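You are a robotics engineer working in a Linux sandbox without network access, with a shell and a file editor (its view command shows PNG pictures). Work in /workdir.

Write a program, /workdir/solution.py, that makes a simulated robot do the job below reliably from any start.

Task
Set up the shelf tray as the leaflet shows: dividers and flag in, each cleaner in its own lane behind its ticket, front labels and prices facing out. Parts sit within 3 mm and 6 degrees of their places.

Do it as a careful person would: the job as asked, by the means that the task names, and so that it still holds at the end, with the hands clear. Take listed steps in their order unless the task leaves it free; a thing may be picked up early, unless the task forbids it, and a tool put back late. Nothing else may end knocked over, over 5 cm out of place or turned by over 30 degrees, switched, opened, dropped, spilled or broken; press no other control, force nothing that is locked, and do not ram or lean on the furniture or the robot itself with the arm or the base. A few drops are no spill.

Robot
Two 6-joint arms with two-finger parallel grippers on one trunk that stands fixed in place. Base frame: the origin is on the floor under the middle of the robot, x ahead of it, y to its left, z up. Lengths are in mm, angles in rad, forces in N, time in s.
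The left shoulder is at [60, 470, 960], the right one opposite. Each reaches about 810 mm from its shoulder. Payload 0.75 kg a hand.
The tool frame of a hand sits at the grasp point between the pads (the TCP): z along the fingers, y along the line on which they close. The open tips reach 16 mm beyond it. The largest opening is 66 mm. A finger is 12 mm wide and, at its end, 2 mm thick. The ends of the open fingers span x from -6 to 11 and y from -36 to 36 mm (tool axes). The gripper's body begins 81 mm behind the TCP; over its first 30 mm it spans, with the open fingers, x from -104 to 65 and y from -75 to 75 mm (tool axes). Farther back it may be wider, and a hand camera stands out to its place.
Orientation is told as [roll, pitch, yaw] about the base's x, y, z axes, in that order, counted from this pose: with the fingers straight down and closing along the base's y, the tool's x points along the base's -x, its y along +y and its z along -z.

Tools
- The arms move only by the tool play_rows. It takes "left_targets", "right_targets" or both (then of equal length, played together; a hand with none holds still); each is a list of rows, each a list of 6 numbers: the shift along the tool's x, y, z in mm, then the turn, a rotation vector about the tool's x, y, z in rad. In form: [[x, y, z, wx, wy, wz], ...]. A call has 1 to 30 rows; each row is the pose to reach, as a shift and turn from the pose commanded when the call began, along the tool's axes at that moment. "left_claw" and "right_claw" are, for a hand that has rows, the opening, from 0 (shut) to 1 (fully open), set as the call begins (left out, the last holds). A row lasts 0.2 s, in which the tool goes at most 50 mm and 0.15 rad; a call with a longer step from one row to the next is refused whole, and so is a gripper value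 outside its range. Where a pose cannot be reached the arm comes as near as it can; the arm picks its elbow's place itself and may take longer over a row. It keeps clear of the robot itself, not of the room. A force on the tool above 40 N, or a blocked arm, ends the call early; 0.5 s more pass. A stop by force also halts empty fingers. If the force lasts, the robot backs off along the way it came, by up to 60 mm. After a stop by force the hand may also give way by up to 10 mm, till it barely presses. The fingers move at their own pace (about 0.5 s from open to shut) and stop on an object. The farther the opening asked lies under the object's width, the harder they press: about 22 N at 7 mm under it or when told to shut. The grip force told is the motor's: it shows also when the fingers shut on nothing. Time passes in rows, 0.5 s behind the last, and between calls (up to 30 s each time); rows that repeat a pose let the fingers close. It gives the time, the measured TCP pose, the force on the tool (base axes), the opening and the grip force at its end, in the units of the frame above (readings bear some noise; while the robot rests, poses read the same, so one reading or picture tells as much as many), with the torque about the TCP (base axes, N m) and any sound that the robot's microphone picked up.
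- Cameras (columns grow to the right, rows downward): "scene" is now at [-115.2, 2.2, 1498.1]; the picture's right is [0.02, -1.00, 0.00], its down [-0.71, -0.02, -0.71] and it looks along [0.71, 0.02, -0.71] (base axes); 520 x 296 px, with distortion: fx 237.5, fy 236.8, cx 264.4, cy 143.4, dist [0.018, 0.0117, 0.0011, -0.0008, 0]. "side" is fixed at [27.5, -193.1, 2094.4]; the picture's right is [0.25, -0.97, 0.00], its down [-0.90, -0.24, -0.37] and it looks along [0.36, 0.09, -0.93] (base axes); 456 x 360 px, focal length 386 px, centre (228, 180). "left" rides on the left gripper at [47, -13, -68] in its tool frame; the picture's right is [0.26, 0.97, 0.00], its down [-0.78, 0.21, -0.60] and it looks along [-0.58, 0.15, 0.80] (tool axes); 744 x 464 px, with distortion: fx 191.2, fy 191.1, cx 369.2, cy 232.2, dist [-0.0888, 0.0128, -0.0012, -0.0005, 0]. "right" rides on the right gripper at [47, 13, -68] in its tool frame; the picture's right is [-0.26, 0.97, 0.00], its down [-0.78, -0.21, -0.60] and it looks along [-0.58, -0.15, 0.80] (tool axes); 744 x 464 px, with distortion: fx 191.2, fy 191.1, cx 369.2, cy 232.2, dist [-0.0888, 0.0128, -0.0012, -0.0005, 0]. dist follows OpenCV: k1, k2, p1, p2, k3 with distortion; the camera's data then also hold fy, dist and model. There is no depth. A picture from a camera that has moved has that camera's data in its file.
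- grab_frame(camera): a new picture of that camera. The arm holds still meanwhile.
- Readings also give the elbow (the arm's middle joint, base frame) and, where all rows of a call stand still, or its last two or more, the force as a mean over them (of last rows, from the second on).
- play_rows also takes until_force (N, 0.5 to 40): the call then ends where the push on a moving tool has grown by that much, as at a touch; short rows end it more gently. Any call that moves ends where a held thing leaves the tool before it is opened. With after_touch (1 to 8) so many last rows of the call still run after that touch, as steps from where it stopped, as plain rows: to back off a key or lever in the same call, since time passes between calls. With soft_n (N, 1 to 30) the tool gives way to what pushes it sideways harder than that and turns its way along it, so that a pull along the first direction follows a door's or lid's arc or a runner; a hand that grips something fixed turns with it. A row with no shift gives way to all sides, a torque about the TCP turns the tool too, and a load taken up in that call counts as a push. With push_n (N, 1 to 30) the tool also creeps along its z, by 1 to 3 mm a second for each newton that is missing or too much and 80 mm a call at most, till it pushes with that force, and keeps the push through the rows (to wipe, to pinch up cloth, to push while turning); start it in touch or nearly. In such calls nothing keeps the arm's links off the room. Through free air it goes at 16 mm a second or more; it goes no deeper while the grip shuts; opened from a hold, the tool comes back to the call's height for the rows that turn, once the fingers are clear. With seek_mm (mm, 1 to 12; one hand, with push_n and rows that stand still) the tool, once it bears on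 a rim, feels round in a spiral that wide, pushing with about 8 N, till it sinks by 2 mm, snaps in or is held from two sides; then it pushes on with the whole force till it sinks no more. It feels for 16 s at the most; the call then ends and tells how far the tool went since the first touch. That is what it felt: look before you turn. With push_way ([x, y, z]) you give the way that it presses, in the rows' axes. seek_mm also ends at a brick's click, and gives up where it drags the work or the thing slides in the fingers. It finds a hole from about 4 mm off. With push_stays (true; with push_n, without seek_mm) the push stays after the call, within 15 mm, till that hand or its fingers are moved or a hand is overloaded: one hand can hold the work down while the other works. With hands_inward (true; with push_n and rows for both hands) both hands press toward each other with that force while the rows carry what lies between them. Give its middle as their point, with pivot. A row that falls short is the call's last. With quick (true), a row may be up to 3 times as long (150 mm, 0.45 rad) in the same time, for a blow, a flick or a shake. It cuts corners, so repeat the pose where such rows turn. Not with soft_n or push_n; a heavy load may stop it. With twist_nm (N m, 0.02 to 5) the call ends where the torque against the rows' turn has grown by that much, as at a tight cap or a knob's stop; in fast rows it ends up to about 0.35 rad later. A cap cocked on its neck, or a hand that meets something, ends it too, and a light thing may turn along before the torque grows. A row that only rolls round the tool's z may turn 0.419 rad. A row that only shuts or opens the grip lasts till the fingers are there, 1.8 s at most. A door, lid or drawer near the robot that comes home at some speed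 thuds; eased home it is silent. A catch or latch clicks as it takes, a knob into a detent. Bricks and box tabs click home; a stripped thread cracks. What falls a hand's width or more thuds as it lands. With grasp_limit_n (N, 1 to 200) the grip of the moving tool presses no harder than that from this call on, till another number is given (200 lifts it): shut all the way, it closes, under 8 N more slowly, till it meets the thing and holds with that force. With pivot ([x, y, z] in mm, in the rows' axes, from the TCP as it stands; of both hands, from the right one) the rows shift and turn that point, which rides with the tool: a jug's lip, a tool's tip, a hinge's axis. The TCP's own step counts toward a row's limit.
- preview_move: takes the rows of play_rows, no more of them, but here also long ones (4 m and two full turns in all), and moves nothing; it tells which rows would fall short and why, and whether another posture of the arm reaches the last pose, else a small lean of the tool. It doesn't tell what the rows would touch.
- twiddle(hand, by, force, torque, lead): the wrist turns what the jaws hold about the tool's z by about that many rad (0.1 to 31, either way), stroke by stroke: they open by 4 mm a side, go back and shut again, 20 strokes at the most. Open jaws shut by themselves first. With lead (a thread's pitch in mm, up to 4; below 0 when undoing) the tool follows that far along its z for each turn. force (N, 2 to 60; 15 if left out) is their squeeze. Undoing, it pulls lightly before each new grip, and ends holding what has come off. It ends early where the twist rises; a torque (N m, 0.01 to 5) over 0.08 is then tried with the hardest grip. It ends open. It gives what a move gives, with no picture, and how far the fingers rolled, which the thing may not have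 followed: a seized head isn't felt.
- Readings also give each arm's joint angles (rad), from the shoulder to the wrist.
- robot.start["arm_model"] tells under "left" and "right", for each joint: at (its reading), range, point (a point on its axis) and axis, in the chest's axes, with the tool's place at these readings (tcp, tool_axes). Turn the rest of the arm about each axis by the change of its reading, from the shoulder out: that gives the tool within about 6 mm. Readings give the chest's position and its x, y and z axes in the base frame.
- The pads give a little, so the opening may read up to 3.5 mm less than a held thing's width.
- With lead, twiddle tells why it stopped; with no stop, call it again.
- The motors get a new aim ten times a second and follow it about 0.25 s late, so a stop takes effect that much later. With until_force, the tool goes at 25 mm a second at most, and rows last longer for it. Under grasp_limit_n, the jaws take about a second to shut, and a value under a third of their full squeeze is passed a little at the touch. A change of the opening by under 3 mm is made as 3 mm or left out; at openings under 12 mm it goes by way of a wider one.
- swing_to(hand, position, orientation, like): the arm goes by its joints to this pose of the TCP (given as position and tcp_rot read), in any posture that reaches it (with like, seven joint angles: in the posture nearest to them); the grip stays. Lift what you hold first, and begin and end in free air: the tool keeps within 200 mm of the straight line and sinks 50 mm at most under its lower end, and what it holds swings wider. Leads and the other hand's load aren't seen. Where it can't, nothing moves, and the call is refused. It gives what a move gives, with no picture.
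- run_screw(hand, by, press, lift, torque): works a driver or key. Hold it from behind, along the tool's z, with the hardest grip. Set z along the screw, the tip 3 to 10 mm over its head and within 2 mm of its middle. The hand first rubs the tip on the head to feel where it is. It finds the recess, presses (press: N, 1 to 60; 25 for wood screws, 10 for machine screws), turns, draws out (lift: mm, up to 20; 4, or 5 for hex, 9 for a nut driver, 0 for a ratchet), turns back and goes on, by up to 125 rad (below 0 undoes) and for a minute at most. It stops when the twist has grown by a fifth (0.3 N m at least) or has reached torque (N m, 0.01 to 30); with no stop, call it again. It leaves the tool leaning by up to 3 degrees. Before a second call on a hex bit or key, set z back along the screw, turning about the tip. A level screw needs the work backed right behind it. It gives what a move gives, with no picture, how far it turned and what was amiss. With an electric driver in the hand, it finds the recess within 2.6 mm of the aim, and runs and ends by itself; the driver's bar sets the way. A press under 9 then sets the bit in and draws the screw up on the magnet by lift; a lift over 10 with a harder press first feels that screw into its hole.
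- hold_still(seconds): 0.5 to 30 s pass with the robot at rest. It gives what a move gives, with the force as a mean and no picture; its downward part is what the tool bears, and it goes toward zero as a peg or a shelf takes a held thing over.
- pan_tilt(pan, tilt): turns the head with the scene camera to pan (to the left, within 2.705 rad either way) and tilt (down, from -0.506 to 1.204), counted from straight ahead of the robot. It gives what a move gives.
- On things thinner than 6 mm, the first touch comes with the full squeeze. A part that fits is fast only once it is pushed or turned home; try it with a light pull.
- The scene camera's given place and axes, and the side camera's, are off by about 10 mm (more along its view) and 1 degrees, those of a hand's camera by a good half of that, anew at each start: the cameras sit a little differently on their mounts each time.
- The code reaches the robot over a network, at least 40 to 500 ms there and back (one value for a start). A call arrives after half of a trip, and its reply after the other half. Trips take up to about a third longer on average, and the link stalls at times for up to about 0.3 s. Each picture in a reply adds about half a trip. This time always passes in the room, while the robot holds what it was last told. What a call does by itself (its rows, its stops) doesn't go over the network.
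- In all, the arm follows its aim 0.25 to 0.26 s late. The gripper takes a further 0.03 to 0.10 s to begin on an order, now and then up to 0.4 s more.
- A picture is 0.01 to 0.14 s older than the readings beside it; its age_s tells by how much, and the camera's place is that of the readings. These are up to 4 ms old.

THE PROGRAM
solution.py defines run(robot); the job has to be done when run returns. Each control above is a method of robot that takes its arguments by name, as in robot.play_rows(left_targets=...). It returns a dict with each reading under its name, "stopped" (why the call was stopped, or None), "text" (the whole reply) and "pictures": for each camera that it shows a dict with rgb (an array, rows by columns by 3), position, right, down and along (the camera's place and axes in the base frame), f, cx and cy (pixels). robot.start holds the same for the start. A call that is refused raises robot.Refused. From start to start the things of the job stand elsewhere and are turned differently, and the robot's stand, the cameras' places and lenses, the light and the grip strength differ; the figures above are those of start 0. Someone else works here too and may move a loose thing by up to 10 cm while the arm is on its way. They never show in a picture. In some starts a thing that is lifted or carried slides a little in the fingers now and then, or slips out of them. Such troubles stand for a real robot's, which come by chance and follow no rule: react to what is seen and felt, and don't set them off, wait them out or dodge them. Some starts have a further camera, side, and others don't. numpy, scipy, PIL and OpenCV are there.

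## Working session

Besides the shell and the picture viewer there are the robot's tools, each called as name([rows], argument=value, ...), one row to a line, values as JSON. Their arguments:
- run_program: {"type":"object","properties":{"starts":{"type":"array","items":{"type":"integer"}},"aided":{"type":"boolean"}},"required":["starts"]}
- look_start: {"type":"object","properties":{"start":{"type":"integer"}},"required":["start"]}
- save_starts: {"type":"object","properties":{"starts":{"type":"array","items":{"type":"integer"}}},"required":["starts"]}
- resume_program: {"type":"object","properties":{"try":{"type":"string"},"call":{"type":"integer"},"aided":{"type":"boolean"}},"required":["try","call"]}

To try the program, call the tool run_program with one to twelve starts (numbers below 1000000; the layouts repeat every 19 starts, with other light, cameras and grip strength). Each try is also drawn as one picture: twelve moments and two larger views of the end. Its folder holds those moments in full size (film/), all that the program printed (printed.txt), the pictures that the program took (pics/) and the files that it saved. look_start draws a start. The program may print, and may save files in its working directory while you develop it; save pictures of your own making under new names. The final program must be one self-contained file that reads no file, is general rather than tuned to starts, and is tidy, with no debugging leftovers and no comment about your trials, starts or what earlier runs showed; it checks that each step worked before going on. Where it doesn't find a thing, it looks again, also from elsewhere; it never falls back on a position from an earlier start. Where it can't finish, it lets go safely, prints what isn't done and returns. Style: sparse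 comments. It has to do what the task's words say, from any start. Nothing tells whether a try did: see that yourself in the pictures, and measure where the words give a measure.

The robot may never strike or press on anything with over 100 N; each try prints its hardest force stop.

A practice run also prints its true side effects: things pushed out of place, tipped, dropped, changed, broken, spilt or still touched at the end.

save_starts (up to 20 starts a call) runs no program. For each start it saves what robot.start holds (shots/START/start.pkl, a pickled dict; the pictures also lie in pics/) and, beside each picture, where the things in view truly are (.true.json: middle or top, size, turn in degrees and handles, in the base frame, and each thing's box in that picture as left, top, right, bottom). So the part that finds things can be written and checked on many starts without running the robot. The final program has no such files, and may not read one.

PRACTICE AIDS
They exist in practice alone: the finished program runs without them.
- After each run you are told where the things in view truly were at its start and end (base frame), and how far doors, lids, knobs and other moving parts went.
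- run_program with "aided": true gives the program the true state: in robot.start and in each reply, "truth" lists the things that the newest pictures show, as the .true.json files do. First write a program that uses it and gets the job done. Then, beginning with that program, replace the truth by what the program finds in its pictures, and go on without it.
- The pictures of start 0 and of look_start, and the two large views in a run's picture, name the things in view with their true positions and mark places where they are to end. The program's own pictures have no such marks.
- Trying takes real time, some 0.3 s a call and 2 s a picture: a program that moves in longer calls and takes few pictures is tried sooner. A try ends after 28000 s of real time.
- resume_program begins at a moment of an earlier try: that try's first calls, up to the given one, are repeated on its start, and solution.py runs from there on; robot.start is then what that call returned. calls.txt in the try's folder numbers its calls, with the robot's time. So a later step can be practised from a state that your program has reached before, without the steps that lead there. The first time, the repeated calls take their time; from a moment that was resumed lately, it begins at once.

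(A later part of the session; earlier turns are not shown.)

```bash
cd /workdir && ls src dev tmp runs && wc -l src/* && cat build.sh
```

```text
dev:
ba.py
base0.py
base1.py
eng0.py
fake.py
fing1.py
fing2.py
kin0.py
lab.py
moves.py
sfm.py
show.py
trace.py
tray_ba.py
tray_ba2.py
tray_ba3.py
w.py
zoom.py

runs:
002_start1
003_start0
004_start0
005_start5
006_start15
006_start17
007_start12
007_start5
007_start7
008_start5
008_start7
009_start0
009_start5
009_start7
010_start5

src:
a_geom.py
b_solid.py
c_models.py
d_filter.py
e_vision.py
f_search.py
g_arm.py
h_world.py
i_plan.py
j_job.py

tmp:
a.png
armfit.py
b.png
bot.py
c.png
calls.pkl
col.py
d.png
dbg1.py
dbg2.py
dbg3.py
det1.py
det2.py
det3.py
det4.py
dry.py
dryA.txt
dryB.txt
dryall.sh
exp1.py
fing.pkl
fing3.py
fitE.py
fric.py
j_carton.png
j_holder.png
j_tray.png
joint.py
keep.py
lab1.py
lab2.py
lay.py
lay2.py
leaf45.npy
leaf46.npy
log.pkl
marks.py
meas.pkl
meas.py
only.py
poses_bath.pkl
poses_bleach.pkl
poses_jug.pkl
poses_toilet.pkl
rows.py
run1.py
run2.py
run3.py
run4.py
run5.py
s_bath.png
s_bleach.png
s_jug.png
s_toilet.png
scene.py
sfm5.pkl
sharp.py
stiff.py
sw.py
t.py
tau.py
tex.pkl
tex.py
th_bath.pkl
th_bleach.pkl
th_jug.pkl
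th_scene.pkl
th_toilet.pkl
th_tray4.pkl
tray4.py
tray_init.pkl
tray_ref.pkl
tray_th.pkl
tray_th3.pkl
tt.py
v1.py
v2.py
  140 src/a_geom.py
  111 src/b_solid.py
  116 src/c_models.py
   87 src/d_filter.py
  228 src/e_vision.py
   87 src/f_search.py
  231 src/g_arm.py
  197 src/h_world.py
  115 src/i_plan.py
  346 src/j_job.py
 1658 total
#!/bin/bash
# build.sh [final | extra.py ...]
cd /workdir; cat src/[a-z]_*.py > solution.py
if [ "$1" != final ]; then cat dev/trace.py "$@" >> solution.py; fi
python3 -c "compile(open('/workdir/solution.py').read(),'s','exec')" && wc -l solution.py
```

```bash
cd /workdir && cat src/a_geom.py src/b_solid.py src/c_models.py
```

```text
"""Sets up the shelf tray: dividers, tickets, flag, then the back and the front row of cleaners.

All poses live in one Kalman filter, together with the errors of the arms and camera mounts. Pictures feed it
through edge fits of solid models; the free hand watches while the other one sets a thing down.
"""
import itertools

import cv2
import numpy as np
from scipy.ndimage import gaussian_filter, gaussian_filter1d, maximum_filter1d
from scipy.spatial import ConvexHull

rad = np.radians
UP = np.array([0., 0., 1.])
RNG = np.random.default_rng(1)


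# ---------------------------------------------------------------- geometry

def rot(v):
    return cv2.Rodrigues(np.asarray(v, float))[0]


def rotvec(R):
    w = np.array([R[2, 1] - R[1, 2], R[0, 2] - R[2, 0], R[1, 0] - R[0, 1]]) / 2
    s, c = np.linalg.norm(w), (np.trace(R) - 1) / 2
    if s < 1e-6:
        return w if c > 0 else cv2.Rodrigues(np.ascontiguousarray(R))[0].ravel()
    return w * np.arctan2(s, c) / s


def turn(axis, angle):
    i, j = (axis + 1) % 3, (axis + 2) % 3
    R = np.zeros(np.shape(angle) + (3, 3))
    R[..., axis, axis] = 1
    R[..., i, i] = R[..., j, j] = np.cos(angle)
    R[..., j, i] = np.sin(angle)
    R[..., i, j] = -np.sin(angle)
    return R


def frame(p=(0, 0, 0), R=np.eye(3)):
    T = np.zeros(np.broadcast_shapes(np.shape(p)[:-1], R.shape[:-2]) + (4, 4))
    T[..., :3, :3], T[..., :3, 3], T[..., 3, 3] = R, p, 1
    return T


def inv(T):
    return np.linalg.inv(T)


def put(T, P):
    P = np.asarray(P, float)
    return P @ np.swapaxes(T[..., :3, :3], -1, -2) + (T[..., :3, 3] if P.ndim == 1 else T[..., None, :3, 3])


def shifted(T, d):
    return frame(T[..., :3, 3] + d, T[..., :3, :3])


def step(x):
    return frame(x[:3], rot(x[3:]))


def unstep(T):
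    return np.r_[T[:3, 3], rotvec(T[:3, :3])]


def adjoint(T):
    R = T[:3, :3]
    return np.block([[R, np.cross(T[:3, 3], R.T).T], [np.zeros((3, 3)), R]])


def norm(v):
    return np.linalg.norm(v, axis=-1)


def unit(v):
    return v / np.maximum(norm(v), 1e-12)[..., None]


def wrap(a):
    return (a + np.pi) % (2 * np.pi) - np.pi


def heading(T):
    return np.arctan2(T[1, 0] - T[0, 1], T[0, 0] + T[1, 1])


def lean(T):
    return np.arccos(np.clip(T[2, 2], -1, 1))


def upright(x, y, z, yaw=0.):
    return frame((x, y, z), turn(2, yaw))


def spread(mm, deg):
    return np.r_[np.broadcast_to(mm, 3), rad(np.broadcast_to(deg, 3))]


# ---------------------------------------------------------------- arm kinematics

SHOULDER = {'left': np.array([60., 470, 960]), 'right': np.array([60., -470, 960])}
AXES = (2, 1, 1, 2, 1, 2)
LINKS = np.array([[0, 0, 0], [59.55, 0, 300], [0, 0, 300], [0, 0, 0], [0, 0, 0], [0, 0, 199.8]])
Q_LOW, Q_HIGH = np.array([-2.6, -1.5, .40, -2.7, -1.75, -2.95]), np.array([2.6, 1.15, 2.8, 2.7, 2.12, 2.95])
DOWN = np.diag([-1., 1, -1])


def chain(side, q):
    """Frames at the six joints, then the tool."""
    T, out = frame(SHOULDER[side]), []
    for k, (axis, link) in enumerate(zip(AXES, LINKS)):
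        T = T @ frame(R=turn(axis, q[..., k]))
        out.append(T)
        T = T @ frame(link)
    return out + [T]


def joints(side, T, bow):
    """Joint angles for tool poses, with the wrist bent down (bow 1) or up (bow -1); NaN beyond reach."""
    w = T[..., :3, 3] - T[..., :3, 2] * LINKS[5, 2] - SHOULDER[side]
    upper, fore, crank = norm(LINKS[1]), LINKS[2, 2], np.arctan2(LINKS[1, 0], LINKS[1, 2])
    c = (norm(w) ** 2 - upper ** 2 - fore ** 2) / (2 * upper * fore)
    bend = np.arccos(np.where(np.abs(c) <= 1, c, np.nan))
    yaw = np.arctan2(w[..., 1], w[..., 0])
    rise = np.arctan2(norm(w[..., :2]), w[..., 2]) - np.arctan2(fore * np.sin(bend), upper + fore * np.cos(bend))
    M = turn(1, -rise - bend) @ turn(2, -yaw) @ T[..., :3, :3]
    return np.stack([yaw, rise - crank, bend + crank, np.arctan2(bow * M[..., 1, 2], bow * M[..., 0, 2]),
                     bow * np.arccos(np.clip(M[..., 2, 2], -1, 1)), np.arctan2(bow * M[..., 2, 1], -bow * M[..., 2, 0])], -1)


def slack(q, straight=.2):
    """Distance to the nearest joint limit or to a nearly straight wrist; negative beyond."""
    return np.nan_to_num(np.minimum(np.minimum(q - Q_LOW, Q_HIGH - q).min(-1), np.abs(q[..., 4]) - straight), nan=-1)


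def attitude(azimuth, tilt, roll=0.):
    return turn(2, azimuth) @ turn(1, -tilt) @ DOWN @ turn(2, roll)


# ---------------------------------------------------------------- solids

class Shape:
    """Union of convex pieces, each given as (corner points, colour)."""

    def __init__(self, pieces):
        self.hulls = [np.asarray(p, float) for p, _ in pieces]
        self.corners = np.vstack(self.hulls)
        self.colours = np.array([c for _, c in pieces], float)
        self.low, self.high = self.corners.min(0), self.corners.max(0)
        self.middle, self.radius = (self.low + self.high) / 2, norm(self.high - self.low) / 2
        self.pieces, ends, faces, owner, first = [], [], [], [], 0
        for n, (points, _) in enumerate(pieces):
            hull = ConvexHull(points)
            E = hull.equations
            i, k = np.nonzero(hull.neighbors > np.arange(len(E))[:, None])
            j = hull.neighbors[i, k]
            bent = (E[i, :3] * E[j, :3]).sum(1) < 1 - 1e-7
            i, j, k = i[bent], j[bent], k[bent]
            ends.append(first + np.c_[hull.simplices[i, (k + 1) % 3], hull.simplices[i, (k + 2) % 3]])
            faces.append(np.stack([E[i], E[j]], 1))
            owner.append(np.full(len(i), n))
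            self.pieces.append((np.unique(E.round(5), axis=0), hull.min_bound, hull.max_bound))
            first += len(points)
        self.ends, self.faces, self.owner = np.vstack(ends), np.vstack(faces), np.concatenate(owner)

    def outline(self, eye):
        """Edges on the outline of a piece as seen from eye, with their outward directions."""
        front = self.faces[..., :3] @ eye + self.faces[..., 3] > 0
        k = np.flatnonzero(front[:, 0] != front[:, 1])
        A, B = self.corners[self.ends[k, 0]], self.corners[self.ends[k, 1]]
        out = unit(np.cross(A - eye, B - A))
        return k, A, B, out * np.sign((out * self.faces[k, :, :3].sum(1)).sum(1))[:, None]

    def cast(self, eye, rays):
        """Distance to the first hit of each ray, and the piece that it hits."""
        depth, hit = np.full(len(rays), np.inf), np.full(len(rays), -1)
        slope = 1 / np.where(np.abs(rays) < 1e-9, 1e-9, rays)

        def through(low, high, i):
            a, b = (low - eye) * slope[i], (high - eye) * slope[i]
            return i[np.maximum(a, b).min(1) > np.maximum(np.minimum(a, b).max(1), 0)]

        near = through(self.low, self.high, np.arange(len(rays)))
        for n, (planes, low, high) in enumerate(self.pieces if len(near) else ()):
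            i = through(low, high, near)
            if len(i):
                along = rays[i] @ planes[:, :3].T
                t = -(planes[:, :3] @ eye + planes[:, 3]) / np.where(along == 0, 1e-12, along)
                enter = np.where(along < 0, t, 0).max(1)
                ok = (enter < np.where(along >= 0, t, np.inf).min(1)) & (enter < depth[i])
                depth[i[ok]], hit[i[ok]] = enter[ok], n
        return depth, hit

    def distance(self, P, most):
        """Lower bound on the distance of each point, capped at most."""
        d = np.full(len(P), float(most))
        near = np.flatnonzero(((P > self.low - most) & (P < self.high + most)).all(1))
        Q = P[near]
        for planes, low, high in self.pieces if len(near) else ():
            boxed = norm(np.maximum(np.maximum(low - Q, Q - high), 0))
            i = np.flatnonzero(boxed < most)
            inside = (Q[i] @ planes[:, :3].T + planes[:, 3]).max(1)
            d[near[i]] = np.minimum(d[near[i]], np.where(boxed[i] > 0, np.maximum(inside, boxed[i]), inside))
        return d

    def skin(self, pitch):
        """Points spread over the surface."""
        found = []
        for V in self.hulls:
            for a, b, c in V[ConvexHull(V).simplices]:
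                m = int(max(norm(a - b), norm(b - c), norm(c - a)) / pitch * 2) + 1
                s, t = np.triu_indices(m + 1)
                found.append(a + np.outer(s, b - a) / m + np.outer(m - t, c - a) / m)
        P = np.vstack(found)
        P = P[np.argsort(-norm(P - self.middle))]
        return P[np.unique(np.floor(P / pitch), axis=0, return_index=True)[1]]


def box(x, y, z, colour):
    return np.array(list(itertools.product(x, y, z)), float), colour


def ring(z, depth, width, y, power, n=32):
    a = np.arange(n) * 2 * np.pi / n
    c, s = np.cos(a), np.sin(a)
    r = (np.abs(c) ** power + np.abs(s) ** power) ** (-1 / power)
    return np.c_[depth * r * c, y + width * r * s, np.full(n, z)]


def loft(rows, colour):
    rings = [ring(*row) for row in rows]
    return [(np.vstack(pair), colour) for pair in zip(rings, rings[1:])]


def surface(rows, angle, z):
    """Points of a loft at some bearings and heights."""
    depth, width, y, power = (np.interp(z, [row[0] for row in rows], [row[k] for row in rows]) for k in (1, 2, 3, 4))
    c, s = np.cos(angle), np.sin(angle)
    r = (np.abs(c) ** power + np.abs(s) ** power) ** (-1 / power)
    return np.stack(np.broadcast_arrays(depth * r * c, y + width * r * s, z), -1)


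def sticker(rows, side, y, z, colour):
    """A label on the front (side -1) or the back (side 1) of a loft."""
    Y, Z = (a.ravel() for a in np.meshgrid(np.linspace(*y, 7), z))
    depth, width, mid, power = (np.interp(Z, [row[0] for row in rows], [row[k] for row in rows]) for k in (1, 2, 3, 4))
    X = max(row[1] for row in rows if row[0] > z[0] - 12) * (1 - np.abs((Y - mid) / width) ** power) ** (1 / power)
    return np.c_[side * (X + .3), Y, Z], colour


# ---------------------------------------------------------------- the things (x ahead, y left, origin under the middle)

TABLE_Z = 876.
TABLE, GREY, PALE, SLATE, SHADE = (65, 72, 82), (120, 125, 128), (185, 188, 190), (80, 90, 102), (30, 33, 38)
WHITE, BLACK, CARD, UNSEEN = (145, 147, 146), (36, 36, 38), (135, 100, 70), (np.nan,) * 3
SLOTS, LANES = (79.2, 7.2, -95.), (121.3, 43.2, -43.7, -129.)
POCKET_X, SOCKET_X, FLOOR_Z, FRONT_Z, BACK_Z, SOCKET_Z = -80.6, 82., 12., 28., 40., 47.7
DIVIDER_SEATS, TICKET_SEATS = [(-50, y) for y in (-118, -158, -198)], [(x, y) for x in (-60, -105) for y in (10, -61)]


def tray_pieces():
    pieces = [box((-90.6, 90.6), (-167.1, 167.1), (3.5, FLOOR_Z), GREY),
              box((-74, -61.8), (-161.6, 161.6), (FLOOR_Z, FRONT_Z + .3), SLATE),
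              box((62.6, 74.2), (-161.6, 161.6), (FLOOR_Z, BACK_Z), SLATE),
              box((SOCKET_X - 5.8, SOCKET_X + 5.8), (-9.4, 9.4), (FLOOR_Z, SOCKET_Z), SLATE),
              box((SOCKET_X - 3, SOCKET_X + 2.2), (-6.6, 6.6), (40, SOCKET_Z + .1), SHADE)]
    for s in (-1, 1):
        pieces += [box((-74.3, 74.3), (161.6 * s, 165.4 * s), (FLOOR_Z, 56.8), GREY),
                   box((-74.3, 74.3), (161.6 * s, 165.4 * s), (56.8, 57), PALE)]
    for y in LANES:
        pieces += [box((-85.5, -74), (y - 32.9, y + 32.9), (FLOOR_Z, FRONT_Z - .4), SLATE),
                   box((POCKET_X - 2.7, POCKET_X + 2.5), (y - 30.5, y + 30.5), (20, FRONT_Z - .3), SHADE)]
    for y in SLOTS:
        pieces += [box((-71.5, -61.7), (y - 2.7, y + 2.7), (FLOOR_Z, FRONT_Z + .4), SHADE),
                   box((62.5, 70.5), (y - 2.7, y + 2.7), (FLOOR_Z, BACK_Z + .1), SHADE)]
    return pieces


def holder_pieces():
    return ([box((-123.6, 25), (-218, 46.4), (0, 8), BLACK), box((-5, 5), (-9.5, 9.5), (8, 41), BLACK)]
            + [box((x - 73.3, x + 73.3), (y - 4.2, y + 4.2), (8, 25.5), BLACK) for x, y in DIVIDER_SEATS]
            + [box((x - 4.2, x + 4.2), (y - 33, y + 33), (8, 24.5), BLACK) for x, y in TICKET_SEATS])


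def carton_pieces():
    return ([box((-89.7, 89.7), (-174.7, 174.7), (0, 4), (85, 62, 45))]
            + [box((s * 89.7, s * 87), (-174.7, 174.7), (0, 36), CARD) for s in (-1, 1)]
            + [box((-89.7, 89.7), (s * 174.7, s * 172), (0, 36), CARD) for s in (-1, 1)])


def divider_pieces():
    return [box((-71, 71), (-2, 2), (0, 64.8), WHITE), box((-71, 71), (-2, 2), (64.8, 65), PALE)]


def ticket_pieces(colour):
    return [box((-2, 2), (-30, 30), (0, 50), colour), box((-2.2, -2), (-27.2, 27.2), (20.7, 45.4), (170, 170, 165))]


def flag_pieces():
    return [box((-3, 3), (-6.3, 6.3), (0, 179), (175, 177, 176)), box((-2, 2), (-44, 44), (179, 235), (190, 40, 35))]


def bottle_pieces(kind):
    rows, (low, high, wide, narrow, y) = kind['rows'], kind['cap']
    body, cap, label = kind['colours']
    pieces = loft(rows, body) + loft([(low, wide, wide, y, 2), (high, narrow, narrow, y, 2)], cap)
    return pieces + [sticker(rows, side, *place, label) for side, place in zip((-1, 1), kind['labels'])] + kind['more']


# rows: height, half depth, half width, y of the middle, squareness; cap: from, to, radii, y; places: back, front
CLEANERS = {
    'toilet cleaner': dict(
        rows=[(0, 15.7, 29.4, 0, 3.3), (5, 17.8, 32, 0, 3.3), (40, 18.1, 33.7, 0, 3.3), (85, 17.1, 34, .9, 3.3),
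              (96.3, 16.2, 28.7, 6.1, 3.3), (115, 14.8, 18.8, 17.4, 2.2), (128.3, 12.2, 12.1, 17.3, 2)],
        cap=(128.3, 139.6, 12.2, 11.7, 16.7), labels=[((-15, 28.5), (10.2, 93.4)), ((-14.4, 27.5), (11.8, 91.1))],
        colours=[(28, 55, 59), (142, 126, 100), (76, 102, 80)], places=(21, -34),
        more=[(np.vstack([ring(139.6, 7, 7, 16.7, 2, 8), ring(157, 5, 7, 4, 2, 8)]), UNSEEN)]),
    'bathroom cleaner': dict(
        rows=[(0, 12.7, 23.2, 0, 3.3), (5, 16.5, 27.2, 0, 3.3), (20, 16.4, 26.6, 0, 3.3), (68.5, 16, 24.4, 0, 3.3),
              (120, 16.2, 26.3, 0, 3.3), (140, 16.2, 27.7, 0, 3.3), (149.2, 14.5, 19.9, 0, 2.4), (154, 11.9, 11.9, 0, 2)],
        cap=(154, 178.6, 13.1, 11.9, 0), labels=[((-19.1, 19.1), (29.6, 119.8)), ((-18.4, 18.4), (31.3, 117.8))],
        colours=[(185, 125, 18), (78, 50, 42), (145, 162, 80)], places=(20.5, -34.5), more=[]),
    'floor cleaner': dict(
        rows=[(0, 15.2, 32.2, 0, 4.2), (6, 20.1, 37.2, 0, 4.2), (20, 21.3, 42.8, 0, 4.2), (139, 21.1, 43, -.2, 4.2),
              (153.4, 19.8, 36.2, 2.6, 3.5), (161.8, 17.4, 24.7, 4.2, 2.2), (166.3, 12, 12.5, 3.7, 2)],
        cap=(166.3, 186.2, 11.7, 10.8, 3.7), labels=[((-11.7, 36), (23.7, 124.5)), ((-11.7, 35.2), (25.1, 122.2))],
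        colours=[(155, 146, 188), (70, 105, 38), (165, 162, 135)], places=(24, -33), more=[]),
    'bleach': dict(
        rows=[(z, r, r, 0, 2) for z, r in ((0, 20), (3, 23.7), (9, 26.1), (69, 26.1), (75, 24.9), (83, 21), (99, 25.9),
                                           (115, 25.1), (126.3, 20.3), (137.2, 11))],
        cap=(137.2, 151.7, 10.8, 10.5, 0), labels=[], colours=[(125, 168, 145), (38, 38, 42), None], places=(30.5, -30),
        more=loft([(z, 26.3, 26.3, 0, 2) for z in (18.1, 64.5)], (160, 157, 145)))}
# Label artwork: half of the bearings that it spans, heights, ground colour, marks (bearings, heights, colour)
PRINT = {
    'toilet cleaner': (60, (12, 92), (11, 40, 46), [
        (132, 206, 10, 93, (62, 85, 64)), (144, 198, 68, 87, (102, 107, 90)), (142, 198, 34, 50, (33, 53, 44)),
        (132, 206, 22, 33, (57, 46, 34)), (336, 406, 11, 91, (70, 87, 70)), (345, 397, 22, 40, (108, 107, 109))]),
    'bathroom cleaner': (33, (34, 116), (130, 137, 66), [
        (158, 203, 91, 112, (188, 164, 85)), (145, 214, 67, 82, (102, 102, 51)), (152, 208, 41, 48, (110, 112, 56)),
        (338, 384, 109, 114, (109, 109, 58)), (330, 392, 43, 62, (159, 157, 151)), (328, 392, 33, 41, (110, 111, 54))]),
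    'floor cleaner': (50, (26, 122), (148, 138, 160), [
        (136, 196, 24, 124, (155, 148, 128)), (144, 188, 97, 119, (119, 107, 102)), (152, 180, 55, 80, (101, 115, 66)),
        (199, 221, 46, 118, (75, 70, 80)), (320, 344, 46, 118, (75, 70, 80)), (346, 404, 25, 122, (148, 141, 125))]),
    'bleach': (90, (24, 56), (148, 142, 132), [
        (136, 224, 45, 51, (97, 101, 90)), (151, 208, 32, 38, (126, 113, 94)), (165, 194, 24, 28, (106, 108, 97)),
        (274, 309, 24, 54, (119, 117, 108)), (318, 352, 36, 45, (98, 101, 91)), (372, 414, 33, 48, (88, 87, 90)),
        (72, 128, 24, 42, (131, 129, 119)), (75, 128, 48, 52, (104, 106, 96))])}
TICKETS = {'teal': (20, 85, 90), 'yellow': (215, 160, 25), 'purple': (135, 100, 195), 'green': (110, 185, 130)}


def finger_pieces(s):
    def section(z, x, y):
        return box(x, (y[0] * s, y[1] * s), (z,), None)[0]

    tip = [section(16, (-1.2, 8.2), (0, 2)), section(-27, (17.1,), (3.4, 19.8)), section(-47, (-23.7,), (6.1, 20))]
    root = [section(-25, (-12, 16.8), (5, 19)), section(-41, (-17, 22), (6.5, 32)),
            section(-53, (-24, 22), (6.5, 33)), section(-76, (-20, 22), (7, 28))]
    return [(np.vstack(tip), BLACK), (np.vstack(root), UNSEEN)]


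def hand_pieces():
    return [box((-30, 30), (-75, 75), (-111, -78), UNSEEN), box((-104, -20), (-25, 25), (-135, -81), UNSEEN),
            box((20, 65), (-30, 30), (-111, -81), UNSEEN), box((35, 60), (-26, 26), (-81, -60), UNSEEN),
            box((-32, 32), (-35, 35), (-200, -111), UNSEEN)]
```

```bash
cd /workdir && cat src/d_filter.py src/e_vision.py
```

```text
# ---------------------------------------------------------------- filter

class Belief:
    """Joint covariance of the small errors of all nodes."""

    def __init__(self):
        self.P, self.nodes = np.zeros((0, 0)), []

    def add(self, node, sd):
        n = len(self.P)
        self.P = np.pad(self.P, (0, len(sd)))
        self.P[n:, n:] = np.diag(np.square(sd))
        self.nodes.append(node)
        return slice(n, len(self.P))

    def save(self):
        return [node.state for node in self.nodes]

    def load(self, states, change=None):
        for node, state in zip(self.nodes, states):
            node.state = state
            if change is not None:
                node.nudge(change[node.part])

    def absorb(self, J, H, b):
        """Takes in a measurement of J x with information H and gradient b."""
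        G = self.P @ J.T @ inv(np.eye(len(J)) + H @ J @ self.P @ J.T)
        self.load(self.save(), G @ b)
        self.P = self.P - G @ H @ J @ self.P
        self.P = (self.P + self.P.T) / 2


class Node:
    """A frame with an uncertain pose on its parent."""

    def __init__(self, belief, parent, T, sd):
        self.belief, self.parent, self.state = belief, parent, T
        self.part = belief.add(self, sd) if belief else None

    def pose(self):
        return self.parent.pose() @ self.state if self.parent else self.state

    def jacobian(self):
        J = self.parent.jacobian() if self.parent else np.zeros((6, len(self.belief.P)))
        J[:, self.part] += adjoint(self.pose())
        return J

    def against(self, other):
        """Jacobian of this node's pose relative to another, in its own axes."""
        return adjoint(inv(self.pose())) @ (self.jacobian() - (other.jacobian() if other else 0))

    def doubt(self, other):
        J = self.against(other)
        return J @ self.belief.P @ J.T

    def nudge(self, x):
        self.state = self.state @ step(x)

    def loosen(self, sd, axes=np.eye(4)):
        A = adjoint(axes) * sd
        self.belief.P[self.part, self.part] += A @ A.T

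    def reset(self, parent, T, sd=0, axes=np.eye(4)):
        self.parent, self.state = parent, T
        self.belief.P[self.part] = self.belief.P[:, self.part] = 0
        self.loosen(sd, axes)

    def pass_to(self, parent):
        A = np.eye(len(self.belief.P))
        A[self.part] = self.against(parent)
        self.belief.P = A @ self.belief.P @ A.T
        self.state, self.parent = (inv(parent.pose()) if parent else np.eye(4)) @ self.pose(), parent

    def pin(self, T, sd):
        """Takes in that the pose on the parent is T, to within sd."""
        H = np.diag(1 / np.square(sd))
        self.belief.absorb(self.against(self.parent), H, H @ unstep(inv(self.state) @ T))


class Body(Node):
    need = .5

    def __init__(self, belief, name, shape, parent=None, T=np.eye(4), sd=np.zeros(6)):
        super().__init__(belief, parent, T, sd)
        self.name, self.shape = name, shape


# ---------------------------------------------------------------- pictures

OPPONENT = np.array([[.33, .34, .33], [.8, -.8, 0], [.4, .4, -.8]], np.float32).T


def tone(rgb):
    """Log brightness and two chromaticities."""
    v = rgb @ OPPONENT
    level = v[..., :1] + 14
    return np.concatenate([np.log(level), v[..., 1:] / level], -1)


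def apart(seen, wanted, light=.42):
    width = .075 + .22 * norm(wanted[..., 1:])
    return (seen - wanted) / np.stack(np.broadcast_arrays(light, width, width), -1)


def unlike(seen, wanted):
    """Distance from a wanted tone, with room for shade."""
    return norm(apart(seen, wanted, np.where(seen[..., 0] < wanted[..., 0], .55, .4)))


def told_pose(picture):
    U, _, V = np.linalg.svd(np.array([picture['right'], picture['down'], picture['along']], float).T)
    return frame(picture['position'], U @ V)


class Shot:
    def __init__(self, picture, camera, things):
        rgb = cv2.GaussianBlur(np.asarray(picture['rgb'], np.float32), (0, 0), .6)
        few = rgb[::4, ::4].reshape(-1, 3)
        level = few.mean(1)
        pale = few[(level >= np.percentile(level, 70)) & (np.ptp(few, axis=1) < .3 * level) & (few.max(1) < 250)]
        self.rgb = rgb * (130 / np.median(pale if len(pale) > 200 else few + 1, 0)).astype(np.float32)
        self.camera, self.things, self.hands = camera, things, []
        self.f = np.array([picture['f'], picture.get('fy', picture['f'])], float)
        self.centre = np.array([picture['cx'], picture['cy']], float)
        self.dist = np.array(picture.get('dist', np.zeros(5)), float)
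        self.size = np.array(rgb.shape[1::-1])

    @property
    def bodies(self):
        return self.hands + self.things

    def pixel(self, P, T=None):
        C = put(inv(self.camera.pose() if T is None else T), P)
        z = np.maximum(C[..., 2], 1e-3)
        x, y = np.clip(C[..., 0] / z, -5, 5), np.clip(C[..., 1] / z, -5, 5)
        r = x * x + y * y
        k1, k2, p1, p2, k3 = self.dist
        d = 1 + r * (k1 + r * (k2 + r * k3))
        uv = np.stack([x * d + 2 * p1 * x * y + p2 * (r + 2 * x * x), y * d + p1 * (r + 2 * y * y) + 2 * p2 * x * y], -1)
        return np.where(((C[..., 2] > 5) & (r < 16))[..., None], uv * self.f + self.centre, -1e3)

    def inside(self, uv, margin=4):
        return ((uv > margin) & (uv < self.size - 1 - margin)).all(-1)

    def read(self, uv, image=None):
        uv = uv.astype(np.float32)
        return cv2.remap(self.rgb if image is None else image, uv[..., 0], uv[..., 1], cv2.INTER_LINEAR,
                         borderMode=cv2.BORDER_REPLICATE)

    def blind(self):
        """The pixels that the hands cover."""
        mask = np.zeros(self.size[::-1], np.uint8)
        for uv in (self.pixel(put(body.pose(), P)) for body in self.hands for P in body.shape.hulls):
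            if (uv[:, 0] > -999).sum() > 2:
                cv2.fillConvexPoly(mask, cv2.convexHull(uv[uv[:, 0] > -999].astype(np.int32)), 1)
        return mask

    def cast(self, P):
        """What the rays through the points P meet first: depth, index of the body, colour."""
        eye = self.camera.pose()[:3, 3]
        rays = unit(P - eye)
        depth, hit, colour = np.full(len(P), np.inf), np.full(len(P), -1), np.tile(np.array(TABLE, float), (len(P), 1))
        for n, body in enumerate(self.bodies):
            T = body.pose()
            t, piece = body.shape.cast(put(inv(T), eye), rays @ T[:3, :3])
            first = t < depth
            depth[first], hit[first], colour[first] = t[first], n, body.shape.colours[piece[first]]
        return depth, hit, colour


class Outline:
    """Points on the visible outlines of some bodies, with what is expected on either side."""

    def __init__(self, shot, bodies, pitch, most=500):
        eye, parts = shot.camera.pose()[:3, 3], []
        for body in bodies:
            T = body.pose()
            local = put(inv(T), eye)
            k, A, B, out = body.shape.outline(local)
            run = np.r_[0, np.cumsum(norm(unit(A - local) - unit(B - local)) * shot.f[0] / pitch)]
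            at = np.arange(.5, run[-1])
            i = np.searchsorted(run, at) - 1
            t = ((at - run[i]) / (run[i + 1] - run[i]))[:, None]
            parts.append((put(T, A[i] + t * (B - A)[i]), out[i] @ T[:3, :3].T, body.shape.colours[body.shape.owner[k[i]]],
                          np.full(len(i), shot.bodies.index(body)), k[i], t))
        self.P, self.out, self.colour, self.body, self.edge, self.t = map(np.concatenate, zip(*parts))
        self.uv = shot.pixel(self.P)
        self.keep(shot.inside(self.uv) & np.isfinite(self.colour[:, 0]))
        J = np.stack([shot.pixel(self.P + .01 * e) - self.uv for e in np.eye(3)], -1) * 100
        along = unit(np.einsum('nij,nj->ni', J, np.cross(self.P - eye, self.out)))
        self.normal = along[:, ::-1] * [-1, 1]
        self.normal *= np.sign(np.einsum('ni,nij,nj->n', self.normal, J, self.out))[:, None]
        self.gain = np.einsum('ni,nij->nj', self.normal, J)
        aside = self.out * (1.3 / np.maximum(norm(self.gain), .05))[:, None]
        depth, hit, colour = (a.reshape(3, len(aside), *a.shape[1:])
                              for a in shot.cast(np.vstack([self.P - aside, self.P + aside, self.P + 3 * aside])))
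        same = (hit == self.body) & (colour == self.colour).all(2)
        front = depth < norm(self.P - eye) - 5 * norm(aside) - 1
        covered = front[1] | front[2] & (hit[2] != self.body) | np.isnan(colour[1, :, 0])
        self.contrast, self.open = apart(tone(np.nan_to_num(colour[1])), tone(self.colour)), hit[1] < 0
        self.keep(same[0] & ~same[1] & ~covered)
        self.keep(np.unique(np.linspace(0, len(self.P) - 1, min(most, len(self.P))).astype(int)))

    def keep(self, which):
        self.__dict__ = {name: value[which] for name, value in self.__dict__.items()}

    def rows(self, T):
        """Outward shift of each point, in pixels, for a small step of the frame T."""
        g = self.gain @ T[:3, :3]
        return np.hstack([g, np.cross(put(inv(T), self.P), g)])

    def evidence(self, shot, reach):
        """Offsets across the outline; edge strength at each, and how well the colours there agree."""
        d = np.arange(-reach, reach + .25, .5)
        line = self.uv[:, None] + d[:, None] * self.normal[:, None]
        side = (self.normal[:, ::-1] * [-1.3, 1.3])[:, None]
        profile = (shot.read(line) + shot.read(line + side) + shot.read(line - side)) / 3
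        strength = 2 * norm(gaussian_filter1d(profile @ OPPONENT, 1.3, axis=1, order=1))
        seen, wanted = np.pad(tone(profile), ((0, 0), (3, 3), (0, 0)), 'edge'), tone(self.colour)[:, None].astype(np.float32)
        D, E = unlike(seen, wanted), apart(seen, wanted)
        agree = (unit(E[:, 6:] - E[:, :-6]) * unit(self.contrast)[:, None]).sum(2)
        sure = np.clip(1.6 * norm(self.contrast) - .4, 0, 1)[:, None]
        gate = .6 * (1 - sure) + sure * np.clip(.2 + agree, 0, 1)
        gate = np.maximum(gate, self.open[:, None] * np.clip(.35 + .7 * (D[:, 6:] - D[:, :-6]), 0, 1))
        return d, strength, np.exp(-D[:, :-6] ** 2 / 6) * gate

    def match(self, shot, width):
        """Offset of the likeliest edge near each point, and the trust in it."""
        d, G, gate = self.evidence(shot, 2 * width + 3)
        worth = np.tanh(G / 6) ** 2 * gate
        peak = (G[:, 1:-1] >= G[:, :-2]) & (G[:, 1:-1] > G[:, 2:])
        score = (worth * G ** .3 * np.exp(-.5 * (d / (1.5 * width + .5)) ** 2))[:, 1:-1] * peak
        i, k = np.arange(len(G)), score.argmax(1) + 1
        a, b, c = G[i, k - 1], G[i, k], G[i, k + 1]
        return d[k] + .5 * np.clip(.5 * (a - c) / np.minimum(a - 2 * b + c, -1e-6), -1, 1), worth[i, k] * peak[i, k - 1]


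def sweep(d, S, J, tries=1200):
    """Cross-entropy search for the x, standard normal beforehand, that maximises the mean of S_i(J_i x)."""
    mean, L, best = np.zeros(J.shape[1]), np.eye(J.shape[1]), np.zeros(J.shape[1])
    rows = np.arange(len(S)) * S.shape[1]
    for _ in range(8):
        w = max(np.sqrt(((J @ L) ** 2).sum(1).mean()) / 2.5, 1.2)
        wide = gaussian_filter1d(maximum_filter1d(S, int(w) * 2 + 1, axis=1), w * .7, axis=1)
        wide[:, 0] = wide[:, -1] = wide.mean(1)
        X = mean + RNG.standard_normal((tries, len(mean))) @ L.T
        X[0] = best
        k = np.clip(((X @ J.T).astype(np.float32) - d[0]) * 2 + .5, 0, len(d) - 1).astype(np.int32)
        top = X[np.argsort(.003 * (X ** 2).sum(1) - wide.ravel()[k + rows].mean(1))[:tries // 25]]
        best, mean, L = top[0], top.mean(0), np.linalg.cholesky(1.3 * np.cov(top.T) + .03 * L @ L.T)
        if w == 1.2:
            break
    return mean


def settle(shot, node, bodies, before, G, L, fewest):
    """One descent from the present belief: (match, step, information, gradient, middle of the outline, blur)."""
    x, scale, blurs = np.zeros(6), 1., []
    for stage in ('sweep', 'sweep', 1.5, 1., .7):
        node.belief.load(before, G @ x)
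        if stage == 'sweep' and blurs and blurs[0] < 3:
            continue
        outline = Outline(shot, bodies, 3, 260 if stage == 'sweep' else 600)
        if len(outline.P) < fewest:
            return None
        A = outline.rows(node.pose()) @ L
        if stage == 'sweep':
            blurs.append(np.percentile(norm(A), 90) * scale)
            if blurs[-1] > 1.2:
                d, strength, gate = outline.evidence(shot, min(70, int(3 * blurs[-1]) + 4))
                x = x + scale * sweep(d, np.tanh(strength / 8) * gate, A * scale)
            scale = min(.35, 4 / blurs[-1] * scale)
            continue
        r, trust = outline.match(shot, stage)
        e = np.zeros(6)
        for _ in range(3):
            w = trust / (1 + ((r - A @ e) / (.6 * stage)) ** 2) ** 2 / (.5 + (.35 * norm(outline.gain)) ** 2)
            H = (A.T * w) @ A
            e = np.linalg.solve(H + np.eye(6), A.T @ (w * r) - x)
        x, r = x + e, r - A @ e
    expected = np.clip(norm(outline.contrast) - .4, .15, 1)
    met = np.minimum(1, 1.6 * trust) * (np.abs(r) < 1 + .2 * norm(outline.gain))
    return ((expected * met).sum() / (expected.sum() + 2), x, H, H @ x + A.T @ (w * r),
            put(inv(node.pose()), outline.P.mean(0)), blurs[0])


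def fit(shot, node, bodies=None, need=.5, fewest=14):
    """Fits the outlines of bodies by moving node. Returns how well they match; None if too little of them is in view.

    The filter takes the result in only if the match is as good as needed.
    """
    belief, found = node.belief, []
    before, J = belief.save(), node.against(shot.camera)
    L = np.linalg.cholesky(J @ belief.P @ J.T + np.diag(spread(.01, .005) ** 2))
    for _ in range(4):
        new = settle(shot, node, bodies or [node], before, belief.P @ J.T @ inv(L).T, L, fewest)
        if new is None:
            break
        again = any(norm(new[1] - old[1]) < .5 and old is best for old in found)
        found.append(new)
        best = max(found, key=lambda f: f[0] - .003 * f[1] @ f[1])
        if again or new[5] < 3 or best[0] > .8:
            break
    belief.load(before)
    if not found:
        return None
    quality, x, H, pull, middle, _ = best
    if quality < need or x @ x > 45:
        return quality if x @ x <= 45 else 0.
    floor = inv(L) @ adjoint(frame(middle)) * spread(.25, .12)
    soften = inv(np.eye(6) + H @ floor @ floor.T)
    belief.absorb(inv(L) @ J, soften @ H, soften @ pull)
    return quality
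```

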